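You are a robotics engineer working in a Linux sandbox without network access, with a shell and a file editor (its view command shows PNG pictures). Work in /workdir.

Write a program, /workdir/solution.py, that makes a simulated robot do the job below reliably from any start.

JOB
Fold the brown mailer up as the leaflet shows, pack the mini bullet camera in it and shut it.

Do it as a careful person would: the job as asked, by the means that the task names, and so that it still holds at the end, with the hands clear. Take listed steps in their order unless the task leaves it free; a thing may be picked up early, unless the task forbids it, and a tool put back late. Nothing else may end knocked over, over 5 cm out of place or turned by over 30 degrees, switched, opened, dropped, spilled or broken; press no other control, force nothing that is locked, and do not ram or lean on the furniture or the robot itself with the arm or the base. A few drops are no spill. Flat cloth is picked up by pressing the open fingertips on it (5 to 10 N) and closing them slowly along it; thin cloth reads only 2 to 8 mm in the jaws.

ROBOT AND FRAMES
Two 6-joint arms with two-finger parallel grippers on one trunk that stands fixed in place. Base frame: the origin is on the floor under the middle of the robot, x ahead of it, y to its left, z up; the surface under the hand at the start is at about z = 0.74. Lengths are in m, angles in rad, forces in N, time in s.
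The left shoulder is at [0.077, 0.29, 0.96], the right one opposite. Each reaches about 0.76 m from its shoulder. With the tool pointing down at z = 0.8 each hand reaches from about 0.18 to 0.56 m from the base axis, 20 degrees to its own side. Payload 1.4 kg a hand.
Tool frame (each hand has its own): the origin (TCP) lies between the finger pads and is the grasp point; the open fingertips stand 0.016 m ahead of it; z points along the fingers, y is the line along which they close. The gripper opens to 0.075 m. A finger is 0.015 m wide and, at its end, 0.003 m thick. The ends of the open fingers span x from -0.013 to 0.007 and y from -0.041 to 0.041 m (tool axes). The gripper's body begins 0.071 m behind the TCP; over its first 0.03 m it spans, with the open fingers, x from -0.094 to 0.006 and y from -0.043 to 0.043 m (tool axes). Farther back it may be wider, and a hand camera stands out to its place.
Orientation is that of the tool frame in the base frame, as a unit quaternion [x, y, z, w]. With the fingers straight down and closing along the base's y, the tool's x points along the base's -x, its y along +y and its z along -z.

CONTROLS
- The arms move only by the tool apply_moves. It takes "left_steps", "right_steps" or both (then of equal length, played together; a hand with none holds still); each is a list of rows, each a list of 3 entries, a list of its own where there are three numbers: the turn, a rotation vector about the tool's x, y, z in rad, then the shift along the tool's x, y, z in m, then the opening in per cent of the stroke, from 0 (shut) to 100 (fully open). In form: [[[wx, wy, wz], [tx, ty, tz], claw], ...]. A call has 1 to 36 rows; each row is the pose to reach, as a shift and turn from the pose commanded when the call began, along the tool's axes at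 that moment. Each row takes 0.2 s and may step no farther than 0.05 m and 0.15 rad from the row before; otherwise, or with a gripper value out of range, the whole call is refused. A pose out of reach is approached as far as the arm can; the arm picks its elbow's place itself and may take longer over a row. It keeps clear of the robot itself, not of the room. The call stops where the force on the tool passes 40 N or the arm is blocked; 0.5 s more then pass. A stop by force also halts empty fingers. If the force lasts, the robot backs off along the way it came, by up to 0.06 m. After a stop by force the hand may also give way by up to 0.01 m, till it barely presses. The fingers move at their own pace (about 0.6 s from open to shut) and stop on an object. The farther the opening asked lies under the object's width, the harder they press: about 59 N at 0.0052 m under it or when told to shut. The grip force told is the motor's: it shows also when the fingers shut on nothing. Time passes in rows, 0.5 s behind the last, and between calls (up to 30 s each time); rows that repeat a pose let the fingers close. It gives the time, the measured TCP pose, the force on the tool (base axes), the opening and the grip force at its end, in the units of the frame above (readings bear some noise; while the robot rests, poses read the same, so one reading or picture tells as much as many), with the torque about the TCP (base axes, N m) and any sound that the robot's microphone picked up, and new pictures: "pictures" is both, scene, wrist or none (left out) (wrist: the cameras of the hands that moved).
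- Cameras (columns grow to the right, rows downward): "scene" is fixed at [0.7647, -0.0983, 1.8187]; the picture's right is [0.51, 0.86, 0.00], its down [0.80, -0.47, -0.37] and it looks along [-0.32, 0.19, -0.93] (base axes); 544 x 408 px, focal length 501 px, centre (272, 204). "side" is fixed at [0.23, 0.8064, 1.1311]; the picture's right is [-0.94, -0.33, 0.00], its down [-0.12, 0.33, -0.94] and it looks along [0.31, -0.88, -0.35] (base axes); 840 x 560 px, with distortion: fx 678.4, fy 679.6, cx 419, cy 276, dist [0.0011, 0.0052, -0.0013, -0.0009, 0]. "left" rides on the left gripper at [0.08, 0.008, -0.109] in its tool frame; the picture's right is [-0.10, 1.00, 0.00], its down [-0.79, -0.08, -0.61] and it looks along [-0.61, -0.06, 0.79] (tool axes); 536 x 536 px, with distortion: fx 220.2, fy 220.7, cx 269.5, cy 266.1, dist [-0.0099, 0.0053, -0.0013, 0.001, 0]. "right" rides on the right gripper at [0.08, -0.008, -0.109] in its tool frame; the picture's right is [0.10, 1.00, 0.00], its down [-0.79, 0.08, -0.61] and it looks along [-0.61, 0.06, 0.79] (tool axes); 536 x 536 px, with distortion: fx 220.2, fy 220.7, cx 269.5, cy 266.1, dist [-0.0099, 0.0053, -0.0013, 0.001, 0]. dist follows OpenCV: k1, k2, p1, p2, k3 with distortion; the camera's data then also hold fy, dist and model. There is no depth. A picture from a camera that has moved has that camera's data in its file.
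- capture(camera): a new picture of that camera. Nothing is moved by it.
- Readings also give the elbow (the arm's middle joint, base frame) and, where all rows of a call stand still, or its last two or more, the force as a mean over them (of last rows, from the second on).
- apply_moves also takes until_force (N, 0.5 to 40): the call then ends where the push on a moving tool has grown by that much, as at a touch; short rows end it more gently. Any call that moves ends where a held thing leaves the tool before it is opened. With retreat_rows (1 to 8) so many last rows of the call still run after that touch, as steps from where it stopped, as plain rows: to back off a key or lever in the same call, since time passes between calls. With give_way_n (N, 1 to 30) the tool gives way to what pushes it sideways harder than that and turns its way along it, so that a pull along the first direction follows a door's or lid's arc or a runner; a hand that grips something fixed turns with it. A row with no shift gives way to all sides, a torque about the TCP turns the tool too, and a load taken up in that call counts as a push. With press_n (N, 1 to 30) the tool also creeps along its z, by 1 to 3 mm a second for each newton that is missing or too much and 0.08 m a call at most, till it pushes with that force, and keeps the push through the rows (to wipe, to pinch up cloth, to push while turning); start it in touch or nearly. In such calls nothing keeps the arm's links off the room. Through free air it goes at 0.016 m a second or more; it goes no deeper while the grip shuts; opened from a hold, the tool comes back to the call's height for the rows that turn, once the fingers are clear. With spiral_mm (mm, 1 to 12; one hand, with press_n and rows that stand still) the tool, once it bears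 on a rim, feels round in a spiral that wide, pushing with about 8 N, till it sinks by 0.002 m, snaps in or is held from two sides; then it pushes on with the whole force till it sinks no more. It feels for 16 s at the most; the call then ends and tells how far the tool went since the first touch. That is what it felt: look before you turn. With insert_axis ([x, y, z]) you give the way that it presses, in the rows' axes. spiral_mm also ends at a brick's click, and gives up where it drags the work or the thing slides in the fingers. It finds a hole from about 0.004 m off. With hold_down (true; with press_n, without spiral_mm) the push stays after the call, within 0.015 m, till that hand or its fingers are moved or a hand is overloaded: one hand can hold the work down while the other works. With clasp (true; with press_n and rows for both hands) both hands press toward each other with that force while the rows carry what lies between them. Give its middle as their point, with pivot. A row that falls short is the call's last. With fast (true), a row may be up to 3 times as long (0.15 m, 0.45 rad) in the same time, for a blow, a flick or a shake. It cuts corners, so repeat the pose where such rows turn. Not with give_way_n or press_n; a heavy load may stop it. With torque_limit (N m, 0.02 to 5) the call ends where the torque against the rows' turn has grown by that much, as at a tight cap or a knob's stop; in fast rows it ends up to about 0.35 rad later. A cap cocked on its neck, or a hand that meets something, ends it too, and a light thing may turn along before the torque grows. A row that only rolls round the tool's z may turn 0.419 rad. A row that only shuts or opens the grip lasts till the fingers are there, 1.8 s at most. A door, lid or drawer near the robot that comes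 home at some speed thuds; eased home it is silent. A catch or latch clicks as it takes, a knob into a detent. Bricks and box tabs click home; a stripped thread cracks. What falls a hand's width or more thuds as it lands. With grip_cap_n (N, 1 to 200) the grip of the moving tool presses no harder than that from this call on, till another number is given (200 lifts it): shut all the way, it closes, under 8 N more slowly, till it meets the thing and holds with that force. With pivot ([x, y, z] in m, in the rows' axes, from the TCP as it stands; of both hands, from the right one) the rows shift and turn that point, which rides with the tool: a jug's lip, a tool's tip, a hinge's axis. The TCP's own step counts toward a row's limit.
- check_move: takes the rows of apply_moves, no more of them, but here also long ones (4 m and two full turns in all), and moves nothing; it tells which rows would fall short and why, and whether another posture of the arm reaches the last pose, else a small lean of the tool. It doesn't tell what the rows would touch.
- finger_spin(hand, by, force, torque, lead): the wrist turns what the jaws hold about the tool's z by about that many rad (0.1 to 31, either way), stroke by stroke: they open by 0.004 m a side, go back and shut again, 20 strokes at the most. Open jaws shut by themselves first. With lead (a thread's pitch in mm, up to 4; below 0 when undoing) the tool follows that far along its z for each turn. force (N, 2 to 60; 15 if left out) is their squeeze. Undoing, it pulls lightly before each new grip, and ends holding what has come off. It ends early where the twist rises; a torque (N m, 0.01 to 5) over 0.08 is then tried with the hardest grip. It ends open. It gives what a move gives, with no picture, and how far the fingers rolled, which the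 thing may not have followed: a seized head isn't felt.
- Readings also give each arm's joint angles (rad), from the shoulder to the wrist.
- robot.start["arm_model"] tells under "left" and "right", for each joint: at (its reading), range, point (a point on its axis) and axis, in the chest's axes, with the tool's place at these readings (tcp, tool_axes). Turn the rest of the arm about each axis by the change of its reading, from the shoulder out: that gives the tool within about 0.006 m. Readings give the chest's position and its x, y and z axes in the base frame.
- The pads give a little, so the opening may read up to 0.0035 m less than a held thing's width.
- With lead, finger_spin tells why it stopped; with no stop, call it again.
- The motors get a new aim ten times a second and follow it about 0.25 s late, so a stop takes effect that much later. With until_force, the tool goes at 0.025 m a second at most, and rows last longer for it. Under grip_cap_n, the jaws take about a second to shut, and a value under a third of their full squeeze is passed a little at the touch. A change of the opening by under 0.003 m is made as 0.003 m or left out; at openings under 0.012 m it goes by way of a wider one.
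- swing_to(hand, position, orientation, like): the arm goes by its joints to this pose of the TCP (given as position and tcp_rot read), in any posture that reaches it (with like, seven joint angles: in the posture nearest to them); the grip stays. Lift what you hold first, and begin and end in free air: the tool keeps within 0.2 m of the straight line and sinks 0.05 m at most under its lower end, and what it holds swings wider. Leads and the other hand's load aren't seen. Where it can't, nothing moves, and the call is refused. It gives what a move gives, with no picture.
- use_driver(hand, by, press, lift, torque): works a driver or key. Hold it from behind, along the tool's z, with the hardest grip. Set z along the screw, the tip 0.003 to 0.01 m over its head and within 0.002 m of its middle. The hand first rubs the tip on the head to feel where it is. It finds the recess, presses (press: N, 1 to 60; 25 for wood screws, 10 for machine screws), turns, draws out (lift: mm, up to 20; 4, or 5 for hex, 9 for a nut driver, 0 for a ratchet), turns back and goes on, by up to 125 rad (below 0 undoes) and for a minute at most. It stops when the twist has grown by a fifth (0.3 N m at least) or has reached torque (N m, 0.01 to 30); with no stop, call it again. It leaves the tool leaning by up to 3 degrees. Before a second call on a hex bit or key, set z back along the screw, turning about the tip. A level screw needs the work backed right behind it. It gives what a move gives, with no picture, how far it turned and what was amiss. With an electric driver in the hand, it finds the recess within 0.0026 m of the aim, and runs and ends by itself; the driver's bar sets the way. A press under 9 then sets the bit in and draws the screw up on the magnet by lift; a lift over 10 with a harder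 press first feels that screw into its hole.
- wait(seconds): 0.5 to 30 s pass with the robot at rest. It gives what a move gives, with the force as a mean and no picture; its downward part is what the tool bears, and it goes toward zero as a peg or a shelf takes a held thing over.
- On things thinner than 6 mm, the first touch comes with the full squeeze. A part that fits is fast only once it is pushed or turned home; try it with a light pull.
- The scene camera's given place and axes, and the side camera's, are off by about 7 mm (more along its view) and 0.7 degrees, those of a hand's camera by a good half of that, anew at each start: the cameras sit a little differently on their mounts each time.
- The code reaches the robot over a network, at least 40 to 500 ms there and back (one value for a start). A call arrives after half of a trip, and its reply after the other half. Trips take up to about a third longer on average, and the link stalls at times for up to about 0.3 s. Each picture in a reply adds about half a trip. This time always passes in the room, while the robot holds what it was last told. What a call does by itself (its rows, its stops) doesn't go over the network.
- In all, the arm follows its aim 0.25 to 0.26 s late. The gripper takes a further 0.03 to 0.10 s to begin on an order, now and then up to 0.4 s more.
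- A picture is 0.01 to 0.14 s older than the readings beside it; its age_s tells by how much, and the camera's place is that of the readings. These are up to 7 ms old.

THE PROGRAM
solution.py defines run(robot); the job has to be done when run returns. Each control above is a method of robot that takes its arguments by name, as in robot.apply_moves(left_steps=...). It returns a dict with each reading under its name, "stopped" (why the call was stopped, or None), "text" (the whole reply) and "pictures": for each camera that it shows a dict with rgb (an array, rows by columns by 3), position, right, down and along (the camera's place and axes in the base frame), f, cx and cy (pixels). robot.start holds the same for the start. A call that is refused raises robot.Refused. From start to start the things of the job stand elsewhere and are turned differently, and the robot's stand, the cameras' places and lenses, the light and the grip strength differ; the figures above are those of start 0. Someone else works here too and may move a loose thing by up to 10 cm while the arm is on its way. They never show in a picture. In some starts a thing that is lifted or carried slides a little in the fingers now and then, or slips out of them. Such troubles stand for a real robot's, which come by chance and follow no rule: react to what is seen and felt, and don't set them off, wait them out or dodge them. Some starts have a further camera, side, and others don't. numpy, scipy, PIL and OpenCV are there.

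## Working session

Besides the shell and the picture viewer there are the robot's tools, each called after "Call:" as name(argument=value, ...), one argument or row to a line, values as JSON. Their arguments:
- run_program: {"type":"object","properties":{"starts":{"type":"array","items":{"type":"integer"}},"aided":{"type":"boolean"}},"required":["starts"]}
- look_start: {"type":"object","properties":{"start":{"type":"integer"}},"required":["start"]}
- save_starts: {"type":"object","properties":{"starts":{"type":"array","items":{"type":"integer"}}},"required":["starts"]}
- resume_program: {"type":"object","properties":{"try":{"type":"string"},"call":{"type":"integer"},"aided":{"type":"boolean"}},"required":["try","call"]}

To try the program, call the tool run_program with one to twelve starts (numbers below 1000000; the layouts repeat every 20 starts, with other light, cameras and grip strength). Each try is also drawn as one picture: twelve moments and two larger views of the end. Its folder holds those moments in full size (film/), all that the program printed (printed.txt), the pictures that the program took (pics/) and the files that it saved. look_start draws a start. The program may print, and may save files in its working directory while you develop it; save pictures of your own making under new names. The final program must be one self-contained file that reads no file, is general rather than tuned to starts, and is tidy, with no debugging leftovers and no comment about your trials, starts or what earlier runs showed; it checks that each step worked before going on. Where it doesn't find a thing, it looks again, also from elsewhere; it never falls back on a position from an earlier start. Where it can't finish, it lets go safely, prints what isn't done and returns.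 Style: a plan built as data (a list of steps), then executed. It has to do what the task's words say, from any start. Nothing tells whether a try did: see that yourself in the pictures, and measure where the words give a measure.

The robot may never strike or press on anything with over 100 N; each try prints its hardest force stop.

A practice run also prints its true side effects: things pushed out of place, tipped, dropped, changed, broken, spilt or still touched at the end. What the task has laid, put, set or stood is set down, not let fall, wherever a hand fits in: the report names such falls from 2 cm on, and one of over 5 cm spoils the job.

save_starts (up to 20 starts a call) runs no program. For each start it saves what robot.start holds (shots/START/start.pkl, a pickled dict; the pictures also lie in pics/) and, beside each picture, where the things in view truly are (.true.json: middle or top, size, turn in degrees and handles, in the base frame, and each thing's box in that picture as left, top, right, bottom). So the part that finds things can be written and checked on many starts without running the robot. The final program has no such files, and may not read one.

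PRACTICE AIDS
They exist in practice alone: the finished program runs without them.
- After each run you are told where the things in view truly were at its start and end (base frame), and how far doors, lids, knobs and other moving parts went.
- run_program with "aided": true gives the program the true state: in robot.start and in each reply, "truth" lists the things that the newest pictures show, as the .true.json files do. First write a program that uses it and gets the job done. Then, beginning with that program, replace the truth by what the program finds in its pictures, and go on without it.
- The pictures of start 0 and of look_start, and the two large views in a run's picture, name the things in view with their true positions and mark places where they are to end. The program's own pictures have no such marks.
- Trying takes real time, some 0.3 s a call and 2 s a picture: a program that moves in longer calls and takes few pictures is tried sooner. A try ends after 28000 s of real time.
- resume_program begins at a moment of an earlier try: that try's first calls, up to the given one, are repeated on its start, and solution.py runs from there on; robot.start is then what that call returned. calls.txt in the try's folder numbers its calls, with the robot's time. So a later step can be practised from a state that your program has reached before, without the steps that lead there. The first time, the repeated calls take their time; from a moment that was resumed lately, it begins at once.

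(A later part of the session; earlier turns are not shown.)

```bash
cd /workdir && for s in 41 47 55 58; do echo == $s; awk '/^S24 /{p=1} p' runs/082_start$s/dev.txt | head -22 | sed -E 's/ (lwt|liw|rwt|riw)[-+][0-9]+//g' | cut -c1-130; done
```

```text
== 41
S24 #612 lower the lid with its flaps inside
  L79 #618 ssl q0.96 0s | lwt=84 @438 7 1 | d -12 1 -0  
  L80 #624 ssr q0.98 1s | bw=91 l=44 tf=71 @437 7 1 | d -11 1 0  
  L81 #628 ssr q0.98 0s |  @437 7 1 | d -12 0 -0  
  L82 #635 ssl q0.94 0s |  @437 7 1 | d -11 0 -0  
  L83 #662 sslr q0.99 2s | fw=90 l=51 tf=42 @459 7 -12 | d -13 0 1  
  L84 #667 ssl q0.98 0s | tf=45 @458 -2 -9 | d -13 2 0  
  L85 #679 sslr q0.91 3s | tf=51 @493 -43 -20 | d -12 1 1 tf-3 
  L86 #683 ssl q0.88 0s | bw=89 l=48 tf=56 @500 -51 -21 | d -11 1 -0 l+5 tf-12 
  L87 #695 sslr q0.82 5s | l=52 tf=53 @526 -88 -25 | d -12 0 0 tf-3 
   RECOVER #695 the left arm cannot get there')
  L88 #703 sslr q0.83 0s |  @526 -88 -25 | d -12 0 0  
  L89 #707 ssl q0.90 0s |  @526 -96 -24 | d -12 1 1  
  L90 #720 sslr q0.01 5s |  @542 -136 -30 | d -117 156 28  UNCLEAR
   RECOVER #720 the mailer is not seen clearly')
  L91 #729 sslr q0.01 6s |  @542 -136 -30 | d -117 156 28  UNCLEAR
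  L92 #735 sslr q0.01 6s |  @542 -136 -30 | d -117 156 28  UNCLEAR
  L93 #741 sslr q0.76 5s |  @542 -136 -30 | d -12 1 -0  
  L94 #748 ssl q0.92 0s | l=50 @542 -146 -29 | d -12 1 0  
  L95 #761 sslr q0.01 7s |  @549 -175 -30 | d -124 195 28  UNCLEAR
   RECOVER #761 the mailer is not seen clearly')
  L96 #769 sslr q0.02 6s |  @549 -175 -30 | d -124 195 28  UNCLEAR
== 47
S24 #539 lower the lid with its flaps inside
  L69 #546 ssl q0.99 0s | lwt=83 @411 22 -4 | d -4 -7 -1 
  L70 #552 ssr q0.98 1s | bw=91 l=45 tf=72 llw=88 rlw=88 @411 22 -4 | d -4 -6 -1 
  L71 #557 ssr q0.98 0s |  @411 22 -4 | d -5 -7 -1 
  L72 #564 ssl q0.97 0s | rwt=91 riw=90 @411 22 -4 | d -5 -7 -1 
  L73 #589 sslr q0.99 2s | fw=91 l=53 tf=44 rwt=93 riw=86 @428 21 -13 | d -5 -7 -1 
  L74 #594 ssl q0.92 0s | tf=45 @427 15 -11 | d -5 -6 -1 l+5 
  L75 #606 sslr q0.98 3s | tf=52 @463 -31 -24 | d -6 -7 -1 
  L76 #611 ssl q0.98 0s | bw=89 l=49 tf=58 @469 -39 -24 | d -6 -7 -2 tf-4 
  L77 #623 sslr q0.98 4s | l=52 tf=53 @493 -75 -27 | d -7 -8 -2 
   RECOVER #623 the left arm cannot get there')
  L78 #631 sslr q0.98 0s |  @493 -75 -27 | d -7 -8 -1 
  L79 #636 ssl q0.97 0s |  @493 -82 -26 | d -7 -8 -1 
  L80 #649 sslr q0.60 5s |  @515 -129 -37 | d 0 3 -2 llw-9 
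  L81 #654 ssl q0.95 0s |  @516 -131 -38 | d -4 -3 -1 llw-10 
  L82 #665 sslr q0.01 6s |  @530 -163 -48 | d -105 183 46 llw-10 UNCLEAR
   RECOVER #665 the mailer is not seen clearly')
  L83 #674 sslr q0.03 6s |  @530 -163 -48 | d -105 183 46 llw-10 UNCLEAR
  L84 #680 sslr q0.03 6s |  @530 -163 -48 | d -105 183 46 llw-10 UNCLEAR
  L85 #688 sslr q0.02 5s |  @530 -163 -48 | d -105 183 46 llw-10 UNCLEAR
  L86 #695 sslr q0.03 6s |  @530 -163 -48 | d -105 183 46 llw-10 UNCLEAR
END ['lower the lid with its flaps inside']
== 55
S24 #512 lower the lid with its flaps inside
  L68 #518 ssl q0.99 0s | lwt=84 @422 7 -2 | d -5 3 1  
  L69 #524 ssr q0.98 1s | fw=89 bw=91 l=43 tf=76 llw=88 rlw=88 @422 7 -2 | d -5 3 1  
  L70 #528 ssr q0.98 0s |  @422 7 -2 | d -5 3 1  
  L71 #536 ssl q0.96 0s | tf=74 @422 7 -2 | d -5 2 1 rlw-4 
  L72 #560 sslr q0.99 2s | l=91 tf=88 @437 7 -10 | d -5 3 1 l-3 
S25 #560 press the lid home
  L73 #564 ssl q0.98 0s |  @437 7 -10 | d -5 3 1 l-4 rlw-3 
  L74 #572 sslr q0.99 1s |  @437 7 -10 | d -5 3 1 l-4 rlw-3 
END []
== 58
S24 #529 lower the lid with its flaps inside
  L71 #535 ssl q0.99 0s | lwt=83 @412 24 -6 | d -1 6 1  
  L72 #541 ssr q0.98 1s | bw=91 l=41 tf=78 @412 24 -6 | d -1 6 1  
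  L73 #545 ssr q0.98 0s |  @412 24 -6 | d -1 6 1  
  L74 #552 ssl q0.94 0s |  @412 24 -6 | d -1 6 1  
  L75 #581 sslr q0.99 2s | l=91 tf=89 llw=89 rwt=93 riw=86 @420 24 -10 | d -3 7 1 l+4 tf-6 
S25 #581 press the lid home
  L76 #586 ssl q0.95 0s |  @420 24 -10 | d -2 6 1 l+4 tf-6 
  L77 #594 sslr q0.99 1s |  @420 24 -10 | d -2 7 1 l+4 tf-6 
END []
```

```bash
cd /workdir && wc -l src/*.py && ls runs | tail -20
```

```text
# Notes (dev only)
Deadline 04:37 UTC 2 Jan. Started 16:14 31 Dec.
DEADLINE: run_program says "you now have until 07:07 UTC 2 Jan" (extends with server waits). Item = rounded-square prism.
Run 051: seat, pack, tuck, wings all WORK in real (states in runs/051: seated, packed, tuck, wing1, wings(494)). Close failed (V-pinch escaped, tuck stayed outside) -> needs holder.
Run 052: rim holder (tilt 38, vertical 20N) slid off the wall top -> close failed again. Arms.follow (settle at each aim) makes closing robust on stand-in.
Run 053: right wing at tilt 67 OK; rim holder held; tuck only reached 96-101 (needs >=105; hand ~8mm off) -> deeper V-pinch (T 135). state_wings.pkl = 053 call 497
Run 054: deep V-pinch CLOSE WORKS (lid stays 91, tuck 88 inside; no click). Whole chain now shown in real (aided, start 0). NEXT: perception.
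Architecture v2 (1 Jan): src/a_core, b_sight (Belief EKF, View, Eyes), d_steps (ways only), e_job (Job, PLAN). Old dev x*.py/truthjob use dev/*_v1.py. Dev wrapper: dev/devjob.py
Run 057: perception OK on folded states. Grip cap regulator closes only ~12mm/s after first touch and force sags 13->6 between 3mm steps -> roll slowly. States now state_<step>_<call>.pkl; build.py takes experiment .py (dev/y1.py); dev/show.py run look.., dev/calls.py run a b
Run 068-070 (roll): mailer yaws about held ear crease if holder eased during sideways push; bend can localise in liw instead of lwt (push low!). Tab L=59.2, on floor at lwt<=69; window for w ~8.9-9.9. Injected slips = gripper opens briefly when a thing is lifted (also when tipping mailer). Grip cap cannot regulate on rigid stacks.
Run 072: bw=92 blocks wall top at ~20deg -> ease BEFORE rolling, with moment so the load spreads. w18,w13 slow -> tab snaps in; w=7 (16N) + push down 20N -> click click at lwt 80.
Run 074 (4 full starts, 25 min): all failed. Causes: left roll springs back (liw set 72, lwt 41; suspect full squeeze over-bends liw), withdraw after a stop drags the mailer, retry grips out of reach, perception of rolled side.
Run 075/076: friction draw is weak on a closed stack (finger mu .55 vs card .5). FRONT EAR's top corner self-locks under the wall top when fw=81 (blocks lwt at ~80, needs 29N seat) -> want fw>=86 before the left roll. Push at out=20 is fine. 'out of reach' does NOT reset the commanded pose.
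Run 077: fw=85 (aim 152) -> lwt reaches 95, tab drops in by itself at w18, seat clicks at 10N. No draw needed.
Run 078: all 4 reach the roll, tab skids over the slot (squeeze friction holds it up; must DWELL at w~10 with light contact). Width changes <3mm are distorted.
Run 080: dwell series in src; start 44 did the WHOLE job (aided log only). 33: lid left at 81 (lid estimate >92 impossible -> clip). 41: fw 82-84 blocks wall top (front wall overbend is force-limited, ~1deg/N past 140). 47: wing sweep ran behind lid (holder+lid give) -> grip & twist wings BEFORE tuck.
  497 src/a_core.py
  402 src/b_sight.py
  361 src/d_steps.py
  485 src/e_job.py
 1745 total
074_start23
074_start27
074_start29
075_start23
076_start23
077_start23
078_start33
078_start41
078_start47
078_start49
079_start33
080_start33
080_start41
080_start44
080_start47
081_start41
082_start41
082_start47
082_start55
082_start58
```

```bash
cd /workdir && cat src/d_steps.py
```

```text
# ---------------------------------------------------------------- the hands' ways

FINGER = 3.0        # the thickness of a fingertip
SIDE_CREASES = ('outer wall', 'wall top', 'inner wall')
FREE_AHEAD = 550.0  # the leaflet stands beyond this
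BLADE = np.vstack([np.linspace((tip, y, 16), (root, 2 * y, -71), 40) for tip, root in [(5, 6), (-9, -60)] for y in (-FINGER, FINGER)])


def stance(lean=0.0, tilt=0.0, roll=90.0, azimuth=0.0):
    """The hand leans toward the azimuth and tilts to the right of it; with a roll of +-90 its jaws close along the azimuth."""
    return turn(z=azimuth) @ turn(y=lean) @ turn(x=tilt) @ turn(z=roll)


def steps_between(first, last, step):
    return np.linspace(first, last, int(np.ceil(abs(last - first) / step)) + 1)


def pinch_ways(mailer, name, along, flip, lean, tilt, dip=4.0, press=31.0):
    """Bends a flap up with one hand: one fingertip stands behind the crease, the other takes the edge, and the hand rolls."""
    crease, length, angle = mailer.crease(name), PANELS[name].length, mailer.angles[name]
    inset = min(STROKE - 7 - length * cos(angle), 28)
    level = -dip if length * sin(angle) < 6 else 2

    def pinch(roll, width, push=0.0, lift=0.0):
        return aim(crease, (-inset, along, CARD / 2 + lift), stance(-roll, tilt, 90 * flip), width, flip, (0, 0, -push))

    depth = length * sin(angle - max(level, -2)) - inset * sin(level)
    rolling = []
    for roll in steps_between(level, lean, 0.6):
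        slope = np.degrees(np.arcsin(min((depth + inset * sin(roll)) / length, 0.8)))
        rolling.append(pinch(roll, length * cos(slope) + inset * cos(roll), press - max(roll, 0) / 8).opened(0))
    return {'above': [pinch(level, STROKE, lift=20 + length * sin(angle))],
            'land': [pinch(level, STROKE, press)],
            'shut': rolling[:1], 'roll': rolling[1:], 'unroll': [pinch(lean / 2, STROKE, 14)],
            'leave': [pinch(0, STROKE, 4), pinch(0, STROKE, lift=length + 10)]}


@dataclass
class Grip:
    """How a hand holds a panel by its edge: where its fingertips are, and how it is tilted in the panel's plane."""
    side: str
    panel: str
    out: float
    along: float = 0.0
    tilt: float = 0.0
    flip: int = 1

    def on(self, mailer, width=0.0, press=0.0, moment=np.zeros(3)):
        face = mailer.face(self.panel)
        return aim(face, (self.out, self.along, 0), stance(90, self.tilt, 90 * self.flip), width,
                   force=face[2, :3] * -press, moment=moment @ face[:3, :3])


def bearing(state, name, out, along, attitude, push=0.0, width=0.0, finger=0):
    """A finger bears on a flap's outer face, its tip behind the point (out, along); `attitude` is in the mailer's frame."""
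    face = state.face(name)
    point = place(inverse(state.frame) @ face, (out, along, 0))
    tool = aim(state.frame, point, attitude, width, finger).tool
    blade = BLADE * (1, 0.5 if finger else 1, 1) + (0, finger * (width + FINGER) / 2, 0)
    own, (low, high) = place(inverse(face) @ tool, blade), PANELS[name].bounds
    over = np.all((own[:, :2] > low) & (own[:, :2] < high), axis=1)
    tool = shift(*-face[:3, 2] * (own[over, 2].max() + CARD / 2)) @ tool
    tool = shift(z=max(0, TABLE_Z + 4 - place(tool, blade)[:, 2].min())) @ tool
    force = face[:3, 2] * push
    return Aim(tool, width, force, np.cross(tool[:3, :3] @ (TIP + (0, finger * width / 2, 0)), force))


def floor_ways(mailer, side, u=15.0, v=45.0, tilt=30.0, lean=0.0, press=25.0):
    """The shut fingers press the floor down, from the hand's own side."""
    s = SIDES[side]

    def at(push=0.0):
        return aim(mailer.frame, (u, s * v, CARD), stance(lean, -s * tilt, -90 * s), force=(0, 0, -push))

    return {'above': [at().moved(z=70).drawn_back(20)], 'land': [at(press)], 'leave': [at(), at().moved(z=70).drawn_back(30)]}


def middle_ways(mailer, side):
    return floor_ways(mailer, side, 14, 8, 34, press=28)


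def raise_ways(mailer, station, final, angle, tilt, flip):
    """Raises the back wall by its left ear: the mailer slides to its station, then the ear straightens as the wall comes over."""
    name = 'left back ear'
    grip = Grip('left', name, 27, -4, tilt, flip)

    def at(wall, part=1.0):
        state = mailer.toward(station, part).folded({'back wall': wall, name: np.interp(wall, (36, 92), (angle, 0))})
        return grip.on(state, press=wall / 15, moment=-state.crease('back wall')[:3, 1] * 1.5 * mailer.spring('back wall', wall))

    sliding = [at(np.interp(part, (0, 1), (mailer.angles['back wall'], 36)), part) for part in np.linspace(0, 1, 7)]
    upright = mailer.toward(station, 1).folded({'back wall': 77, name: 16})
    easing = [grip.on(upright.folded({'back wall': wall, name: (118 - wall) / 3}), press=wall / 30) for wall in (118, 104, 90, 78)]
    easing += [grip.on(upright.toward(final, part)) for part in (0.5, 1)]
    reach, opened = Aim(sliding[0].tool, 64), Aim(easing[-1].tool, 30)
    return {'above': [reach.moved(z=50)], 'reach': [reach], 'shut': sliding[:1], 'slide': sliding[1:],
            'rise': [at(wall) for wall in steps_between(42, 104, 6)], 'over': [at(wall) for wall in steps_between(110, 130, 7)],
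            'ease': easing, 'open': [opened], 'leave': [opened.drawn_back(45), opened.drawn_back(45).moved(-90, 50, 15)]}


def front_wall_ways(mailer, most, along=42, tilt=37):
    """One finger scoops the lifted front wall up and over, and presses it down so far that it stays upright."""
    name = 'front wall'

    def at(angle, push=1.0):
        lean, width, out = (np.interp(angle, (30, 70, 130), keys) for keys in ((-29, -12, -5), (46, 36, 26), (50, 46, 47)))
        force = push * max(mailer.spring(name, angle), 0) / 34
        return bearing(mailer.folded({name: angle}), name, out, -along, stance(lean, -tilt, -90), force, width, -1)

    outward, rest = mailer.crease(name)[:3, 0], mailer.angles[name]
    first, last = at(rest, 0).moved(*18 * outward), at(88, 0).moved(*10 * outward)
    return {'above': [first.moved(z=40)], 'reach': [first], 'lift': [at(angle) for angle in steps_between(rest, max(rest, 60), 4)],
            'sweep': [at(angle) for angle in steps_between(max(rest, 60), 112, 6)],
            'flatten': [at(angle) for angle in steps_between(124, most, 8)],
            'leave': [at(angle, 0) for angle in (130, 115, 100)] + [last, last.moved(z=45)]}


def nudge_ways(mailer, side, angle):
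    """Pushes the front wall to an angle near its own, from the inside or from the outside."""
    s = SIDES[side]
    inward = 1 if angle > mailer.angles['front wall'] else -1

    def at(wall, clear=0.0):
        face = mailer.folded({'front wall': wall}).face('front wall')
        u, _, z = place(inverse(mailer.frame) @ face, (52, 0, 0))
        return aim(mailer.frame, (u - inward * (6 + clear), s * 45, z - 10), stance(-8, -s * 22, -90 * s))

    first = at(mailer.angles['front wall'], 14)
    return {'above': [first.moved(z=45)], 'reach': [first], 'sweep': [at(angle).pushing(mailer.frame[:3, 0] * 3 * inward)],
            'leave': [first, first.moved(z=45)]}


EAR = {  # at three angles of the ear: the hand's lean, tilt and roll, how far the wall gives, and the height of the push
    'back': [(-12, -28, -28), (42, 36, 5), (0, 0, 0), (74, 74, 56), (26, 23, 22)],
    'front': [(-12, -5, 0), (30, 34, 30), (90, 90, 90), (87, 87, 72), (18, 18, 22)]}


def ear_ways(mailer, side, wall, most):
    """Sweeps an ear round to the inner face of its wall, pushing low so that the wall gives little."""
    name, s, back = f'{side} {wall} ear', SIDES[side], 1 if wall == 'back' else -1
    rest = mailer.angles[name]

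    def at(angle, push=True):
        lean, tilt, roll, upright, height = (np.interp(angle, (0, 60, 150), keys) for keys in EAR[wall])
        upright, height = (np.interp(angle - rest, (0, 20), pair) for pair in ((mailer.angles[f'{wall} wall'], upright), (height + 5 + 5 * back, height)))
        state = mailer.folded({name: angle, f'{wall} wall': upright})
        return bearing(state, name, 36, s * back * (29.5 - height), stance(lean, -s * tilt, -s * roll), push * max(mailer.spring(name, angle), 0) / 28)

    first, last = at(rest), at(75, False)
    behind = first.moved(*-15 * mailer.face(name)[:3, 2])
    clear = last.moved(*mailer.frame[:3, 1] * s * 12)
    return {'above': [behind.drawn_back(70)], 'reach': [behind, first],
            'sweep': [at(angle) for angle in steps_between(rest, most, 10)[1:]],
            'leave': [at(angle, False) for angle in (135, 115, 95)] + [clear, clear.drawn_back(60)]}


def tipped(mailer, side, angle):
    """The mailer, tipped about the edge of its floor on that side."""
    s = SIDES[side]
    return Mailer(mailer.frame @ shift(y=s * 93) @ turn(x=-s * angle) @ shift(y=-s * 93), mailer.angles)


def upright_ways(mailer, side, press=20.0):
    """Takes a folded back ear and presses it down, which holds the mailer and keeps its back wall nearly upright."""
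    name, s = f'{side} back ear', SIDES[side]
    grip = Grip(side, name, 28, -s * 2, s * 48, -s)
    reach = grip.on(mailer, 36)
    walls = steps_between(mailer.angles['back wall'], 91, 8)
    states = [mailer.folded({'back wall': wall, name: ear}) for wall, ear in zip(walls, np.linspace(mailer.angles[name], 86, len(walls)))]
    rising = [grip.on(state, press=push) for state, push in zip(states, np.linspace(3, press, len(walls)))]
    eased = states[-1].folded({'back wall': 86.5})
    lever = place(mailer.frame, (50, s * 45, 0)) - place(grip.on(eased).tool, TIP)
    spread = grip.on(eased, press=14, moment=np.cross(lever, (0, 0, -14)))
    opened = grip.on(eased, 30)
    return {'above': [reach.drawn_back(45)], 'reach': [reach], 'shut': rising[:1], 'rise': rising[1:] + [spread],
            'tip': [grip.on(tipped(eased, side, 9), press=6)], 'level': [spread], 'open': [opened.opened(0), opened], 'leave': [opened.drawn_back(60)]}


def steady_ways(mailer, side, press=10.0, u=-18.0, lean=-43.0, z=26.0):
    """Takes the mailer by a finished side."""
    s = SIDES[side]

    def at(state, width=0.0, push=0.0):
        return aim(state.frame, (u, s * 90, z), stance(lean, 0, 0), width, force=(0, 0, -push))

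    reach = at(mailer, 40)
    above = reach.drawn_back(30).moved(z=35)
    return {'above': [above], 'reach': [reach], 'shut': [at(mailer)], 'rise': [at(mailer, push=press)],
            'tip': [at(tipped(mailer, side, 9), push=press / 2)], 'level': [at(mailer, push=press)],
            'open': [at(mailer), reach], 'leave': [above]}


def roll_ways(mailer, side, u=-8.0):
    """Lifts a side by its inner wall and rolls it over the ears; the jaws open round it on the way and squeeze it.

    With the jaws just snug, the hand then wipes down along the side, which drops the tabs into their slots.
    A side that is curled already is pushed up by its outer wall.
    """
    s = SIDES[side]
    names = [f'{side} {part}' for part in SIDE_CREASES]
    rest = np.array([mailer.angles[name] for name in names])

    def at(angles, out, lean, tilt, width, push, finger=-1):
        state = mailer.folded(dict(zip(names, np.maximum(angles, rest))))
        return bearing(state, names[1 - finger], out, -s * u, stance(-lean, -s * tilt, 0), push, width, s * finger)

    path = [at(key[:3], *key[3:]) for key in ROLL if key[0] > min(rest[0], 85) - 12]
    if rest[1:].sum() > 45:
        path = [at((wall, 0, 0), 46, 32, 42, 36, 2, 1) for wall in steps_between(rest[0], 92, 10)]
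        path += [at((92, 0, 0), 46, 32, tilt, width, 2, 1) for tilt, width in ((30, 48), (18, 56))]
        path += [at(key[:3], *key[3:]) for key in ROLL[11:]]
    before = path[0].moved(*s * 40 * mailer.frame[:3, 1])
    low = Aim(path[-1].tool, 7).moved(z=2)
    return {'above': [before.moved(z=40)], 'reach': [before, path[0]], 'sweep': path[1:-1],
            'squeeze': [low.opened(width) for width in (18, 13, 7) for _ in range(3)],
            'work in': [low.moved(z=z).opened(width) for snug in (11.6, 10.8, 10)
                        for z, width in [(2, 15)] * 3 + [(2, snug)] * 3 + [(-0.5, snug)] + [(-3, snug)] * 4],
            'open': [low.opened(34)], 'leave': [low.opened(34).drawn_back(70)]}


ROLL = [  # the three creases; where the finger bears; lean, tilt, opening; push
    (12, 6, 6, 35, 5, 42, 0, 0), (24, 7, 7, 34, 8, 42, 0, 1), (36, 7, 6, 32, 11, 42, 0, 1), (48, 6, 5, 30, 14, 40, 0, 1),
    (60, 6, 5, 28, 18, 37, 0, 1), (72, 6, 4, 25, 22, 33, 0, 1), (84, 6, 4, 22, 26, 28, 0, 2), (92, 12, 7, 20, 30, 22, 10, 3),
    (92, 30, 10, 20, 32, 16, 30, 3), (92, 48, 10, 20, 32, 13, 44, 3), (92, 64, 10, 20, 32, 12, 50, 4), (91, 82, 12, 21, 32, 11, 54, 4),
    (91, 96, 14, 23, 32, 10, 54, 5), (90, 94, 30, 34, 32, 8, 50, 2), (90, 92, 42, 45, 32, 6, 44, 2), (90, 92, 58, 49, 32, 3, 34, 2),
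    (90, 90, 70, 51, 32, 1, 26, 2), (90, 90, 84, 50, 32, 0, 14, 0)]


def seat_ways(mailer, side, press, u=0.0):
    """Presses on a rolled side's inner edge, which drives its tabs into the floor's slots."""
    goal = aim(mailer.frame, (u, SIDES[side] * 85, 63), stance(-22, -5 * SIDES[side], -90 * SIDES[side]), force=(0, 0, -press))
    return {'above': [goal.moved(z=30)], 'land': [goal], 'leave': [goal.moved(), goal.moved(z=30).drawn_back(20)]}


def item_ways(frame, tilt, flip, lean, opening=70.0, lift=25.0):
    """Takes or leaves the camera, which lies along the frame's y; the hand tilts along it."""
    def at(width, up=0.0):
        attitude = stance(lean, tilt, 90 * flip)
        return aim(frame, place(attitude, (0, 0, -12)) + (0, 0, ITEM[2] / 2 + up), attitude, width)

    return {'above': [at(opening, 150)], 'reach': [at(opening)], 'shut': [at(0)], 'lifted': [at(0, lift)]}


def twist_ways(mailer, grip, least, most, lid):
    """Takes a flap of the lid by its edge and twists it forward, while the lid is drawn back to an angle."""
    name = grip.panel

    def at(angle, lean, width=0.0, bend=True):
        state = mailer.folded({name: angle, 'lid': lean})
        return grip.on(state, width, moment=-state.crease(name)[:3, 1] * mailer.spring(name, angle) * bend)

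    angles = steps_between(max(mailer.angles[name], least), most, 8)
    lids = np.linspace(mailer.angles['lid'], lid, len(angles))
    reach, last = at(angles[0], lids[0], 44 + least, False), at(set_by(most), lid / 4, 40, False)
    return {'above': [reach.drawn_back(50)], 'reach': [reach], 'shut': [at(angles[0], lids[0])],
            'bend': [at(*pair) for pair in zip(angles, lids)], 'ease': [last.opened(0)], 'open': [last], 'leave': [last.drawn_back(45)]}


def wing_ways(mailer, side, height=47.0):
    """Sweeps a half-bent wing round with one finger while the other opens behind the lid, and squeezes it flat."""
    name, s = f'{side} lid wing', SIDES[side]
    rest, lid = mailer.angles[name], mailer.angles['back wall'] + mailer.angles['lid'] - 90

    def at(angle, width=None, push=True):
        width = width or np.interp(angle, (40, 80, 110, 130, 150, 166), (20, 60, 60, 46, 28, 11))
        attitude = stance(-lid, -s * 67, -90 * s, s * np.interp(angle, (50, 115), (20, 0)))
        return bearing(mailer.folded({name: angle}), name, 33, s * (50 - height), attitude, push * max(mailer.spring(name, angle), 0) / 33, width, -s)

    first, last = at(rest), at(105, 56, False)
    behind = first.moved(*-16 * mailer.face(name)[:3, 2])
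    outward = s * 50 * mailer.frame[:3, 1]
    return {'above': [behind.moved(*outward)], 'reach': [behind, first], 'sweep': [at(angle) for angle in steps_between(rest, 135, 10)[1:]],
            'squeeze': [at(angle, push=False) for angle in (150, 166)], 'leave': [at(135, 44, False), last, last.moved(*outward)]}


def rim_ways(mailer, side, press=20.0, u=8.0, tilt=22.0, lean=-8.0):
    """Holds the mailer down by the top of a side wall, beside the lid's wing."""
    s = SIDES[side]
    goal = aim(mailer.frame, (u, s * 91, 62), stance(lean, -s * tilt, 0), 7, force=(0, -s * press / 8, -press))
    beside = goal.moved(*s * 25 * mailer.frame[:3, 1] + (0, 0, 22))
    return {'above': [beside], 'land': [goal], 'leave': [goal.moved(), beside]}


CLOSE = [  # the lid's and the tuck flap's angles; how far below the ridge the two fingers bear
    (8, 68, 37, 20), (18, 76, 37, 21), (28, 82, 37, 22), (35, 90, 37, 24), (39, 102, 37, 28), (42, 114, 37, 32),
    (44, 126, 36, 35), (47, 137, 35, 36), (55, 137, 35, 38), (63, 134, 35, 41), (71, 126, 33, 43)]


def lid_at(mailer, angle, tuck):
    return mailer.folded({'lid': angle + 90 - mailer.angles['back wall'], 'tuck flap': tuck})


def outside_of(mailer, name, out, along):
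    """A point on a panel's outer face, in the mailer's frame."""
    return place(inverse(mailer.frame) @ mailer.face(name), (out, along, -CARD / 2))


def close_ways(mailer, along=30.0):
    """The jaws pinch the ridge between lid and tuck flap and take it down till the flap is inside; the far finger presses the lid home."""
    rest = mailer.angles['back wall'] + mailer.angles['lid'] - 90, mailer.angles['tuck flap']

    def pinch(lid, tuck, near, far):
        lid, tuck = np.maximum((lid, tuck), rest)
        state, tilt = lid_at(mailer, lid, tuck), np.interp(lid, (0, 28, 35, 42), (40, 22, 14, 0))
        near, far = outside_of(state, 'tuck flap', near, along), outside_of(state, 'lid', PANELS['lid'].length - far, along)
        du, _, dz = far - near
        spare = np.interp(tuck, (90, 114), (8, 0))
        push = (np.interp(tuck, (85, 110), (0, 2)), 0, -2)
        return aim(mailer.frame, near + (0, 0, 7 * sin(tilt)), stance(-max(atan(dz, du), 0), -tilt, -90), np.hypot(du, dz) + spare, -1, push)

    def lower(lid, lean, width, push=3.0):
        return aim(mailer.frame, outside_of(lid_at(mailer, lid, 90), 'lid', 64, along), stance(lean, 0, -90), width, 1, (0, 0, -push))

    first = pinch(*rest, 37, 12)
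    return {'above': [first.moved(z=25)], 'reach': [first], 'tilt': [pinch(*key) for key in CLOSE[:4]], 'tuck': [pinch(*key) for key in CLOSE[4:]],
            'lower': [lower(75, -20, 46), lower(78, -5, 70), lower(90, -3, 70), lower(90, -3, 70, 8)], 'leave': [lower(90, -3, 70, 0), lower(90, -3, 70).moved(z=50)]}


def lid_ways(mailer, press=12.0):
    """Presses a lid home whose flaps are inside."""
    goal = aim(mailer.frame, (-28, 10, 61), stance(-5, -10, -90), force=(0, 0, -press))
    return {'above': [goal.moved(z=55)], 'reach': [goal.moved(z=3), goal], 'leave': [goal.moved(), goal.moved(z=55)]}


def carry_states(mailer, station, limit=np.inf):
    """The mailer on its way to another place, never farther out than `limit`."""
    distance, angle = gap(mailer.frame, mailer.toward(station, 1).frame)
    states = [mailer.toward(station, part) for part in steps_between(0, 1, 1 / max(distance / 30, angle / 8, 1))]
    return [Mailer(shift(x=min(0, limit - state.corners()[:, 0].max())) @ state.frame, state.angles) for state in states]


HANDLES = [Grip('left', name, 27, along, tilt, flip) for name, along, tilts, flip in [
    ('left outer wall', 18, (-43, -55), -1), ('front wall', 0, (10, -10, 25), 1), ('left back ear', 0, (42, 55, 65, 30), -1)] for tilt in tilts]


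def handles(mailer):
    """The grips that the mailer can be slid by, the firmest first."""
    rolled, raised = mailer.angles['left outer wall'] > 80, mailer.angles['front wall'] > 50
    return [grip for grip in HANDLES if {'left outer wall': rolled, 'front wall': raised}.get(grip.panel, not rolled)]


def carry_ways(mailer, station, grip):
    """Slides the mailer to a station."""
    states = carry_states(mailer, station)
    reach, opened = grip.on(mailer, 36), grip.on(states[-1], 30)
    return {'above': [reach.drawn_back(60)], 'reach': [reach], 'shut': [grip.on(mailer)],
            'carry': [grip.on(state, press=2) for state in states], 'open': [opened], 'leave': [opened.drawn_back(60)]}


def drag_ways(mailer, station, angle, tilt, high):
    """Takes the lifted left back ear and draws the blank to a station by it, which bends the ear upright."""
    name = 'left back ear'
    grip = Grip('left', name, (4 + 20 * cos(angle)) / sin(angle), 6, tilt, -1)
    taken = mailer.folded({name: max(angle, mailer.angles[name])})
    reach, outward = grip.on(taken, 40), taken.crease(name)[:3, 0] * 35
    states = carry_states(taken, station, max(mailer.corners()[:, 0].max(), FREE_AHEAD))
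    bends = np.linspace(taken.angles[name], 98, len(states))
    eased = grip.on(states[-1].folded({name: 62}))
    return {'above': [reach.moved(*outward + (0, 0, high))], 'reach': [reach.moved(*outward), reach], 'shut': [grip.on(taken, press=1)],
            'carry': [grip.on(state.folded({name: bend}), press=1) for state, bend in zip(states, bends)],
            'ease': [eased], 'open': [eased.opened(18)], 'leave': [eased.opened(18).drawn_back(70)]}
```

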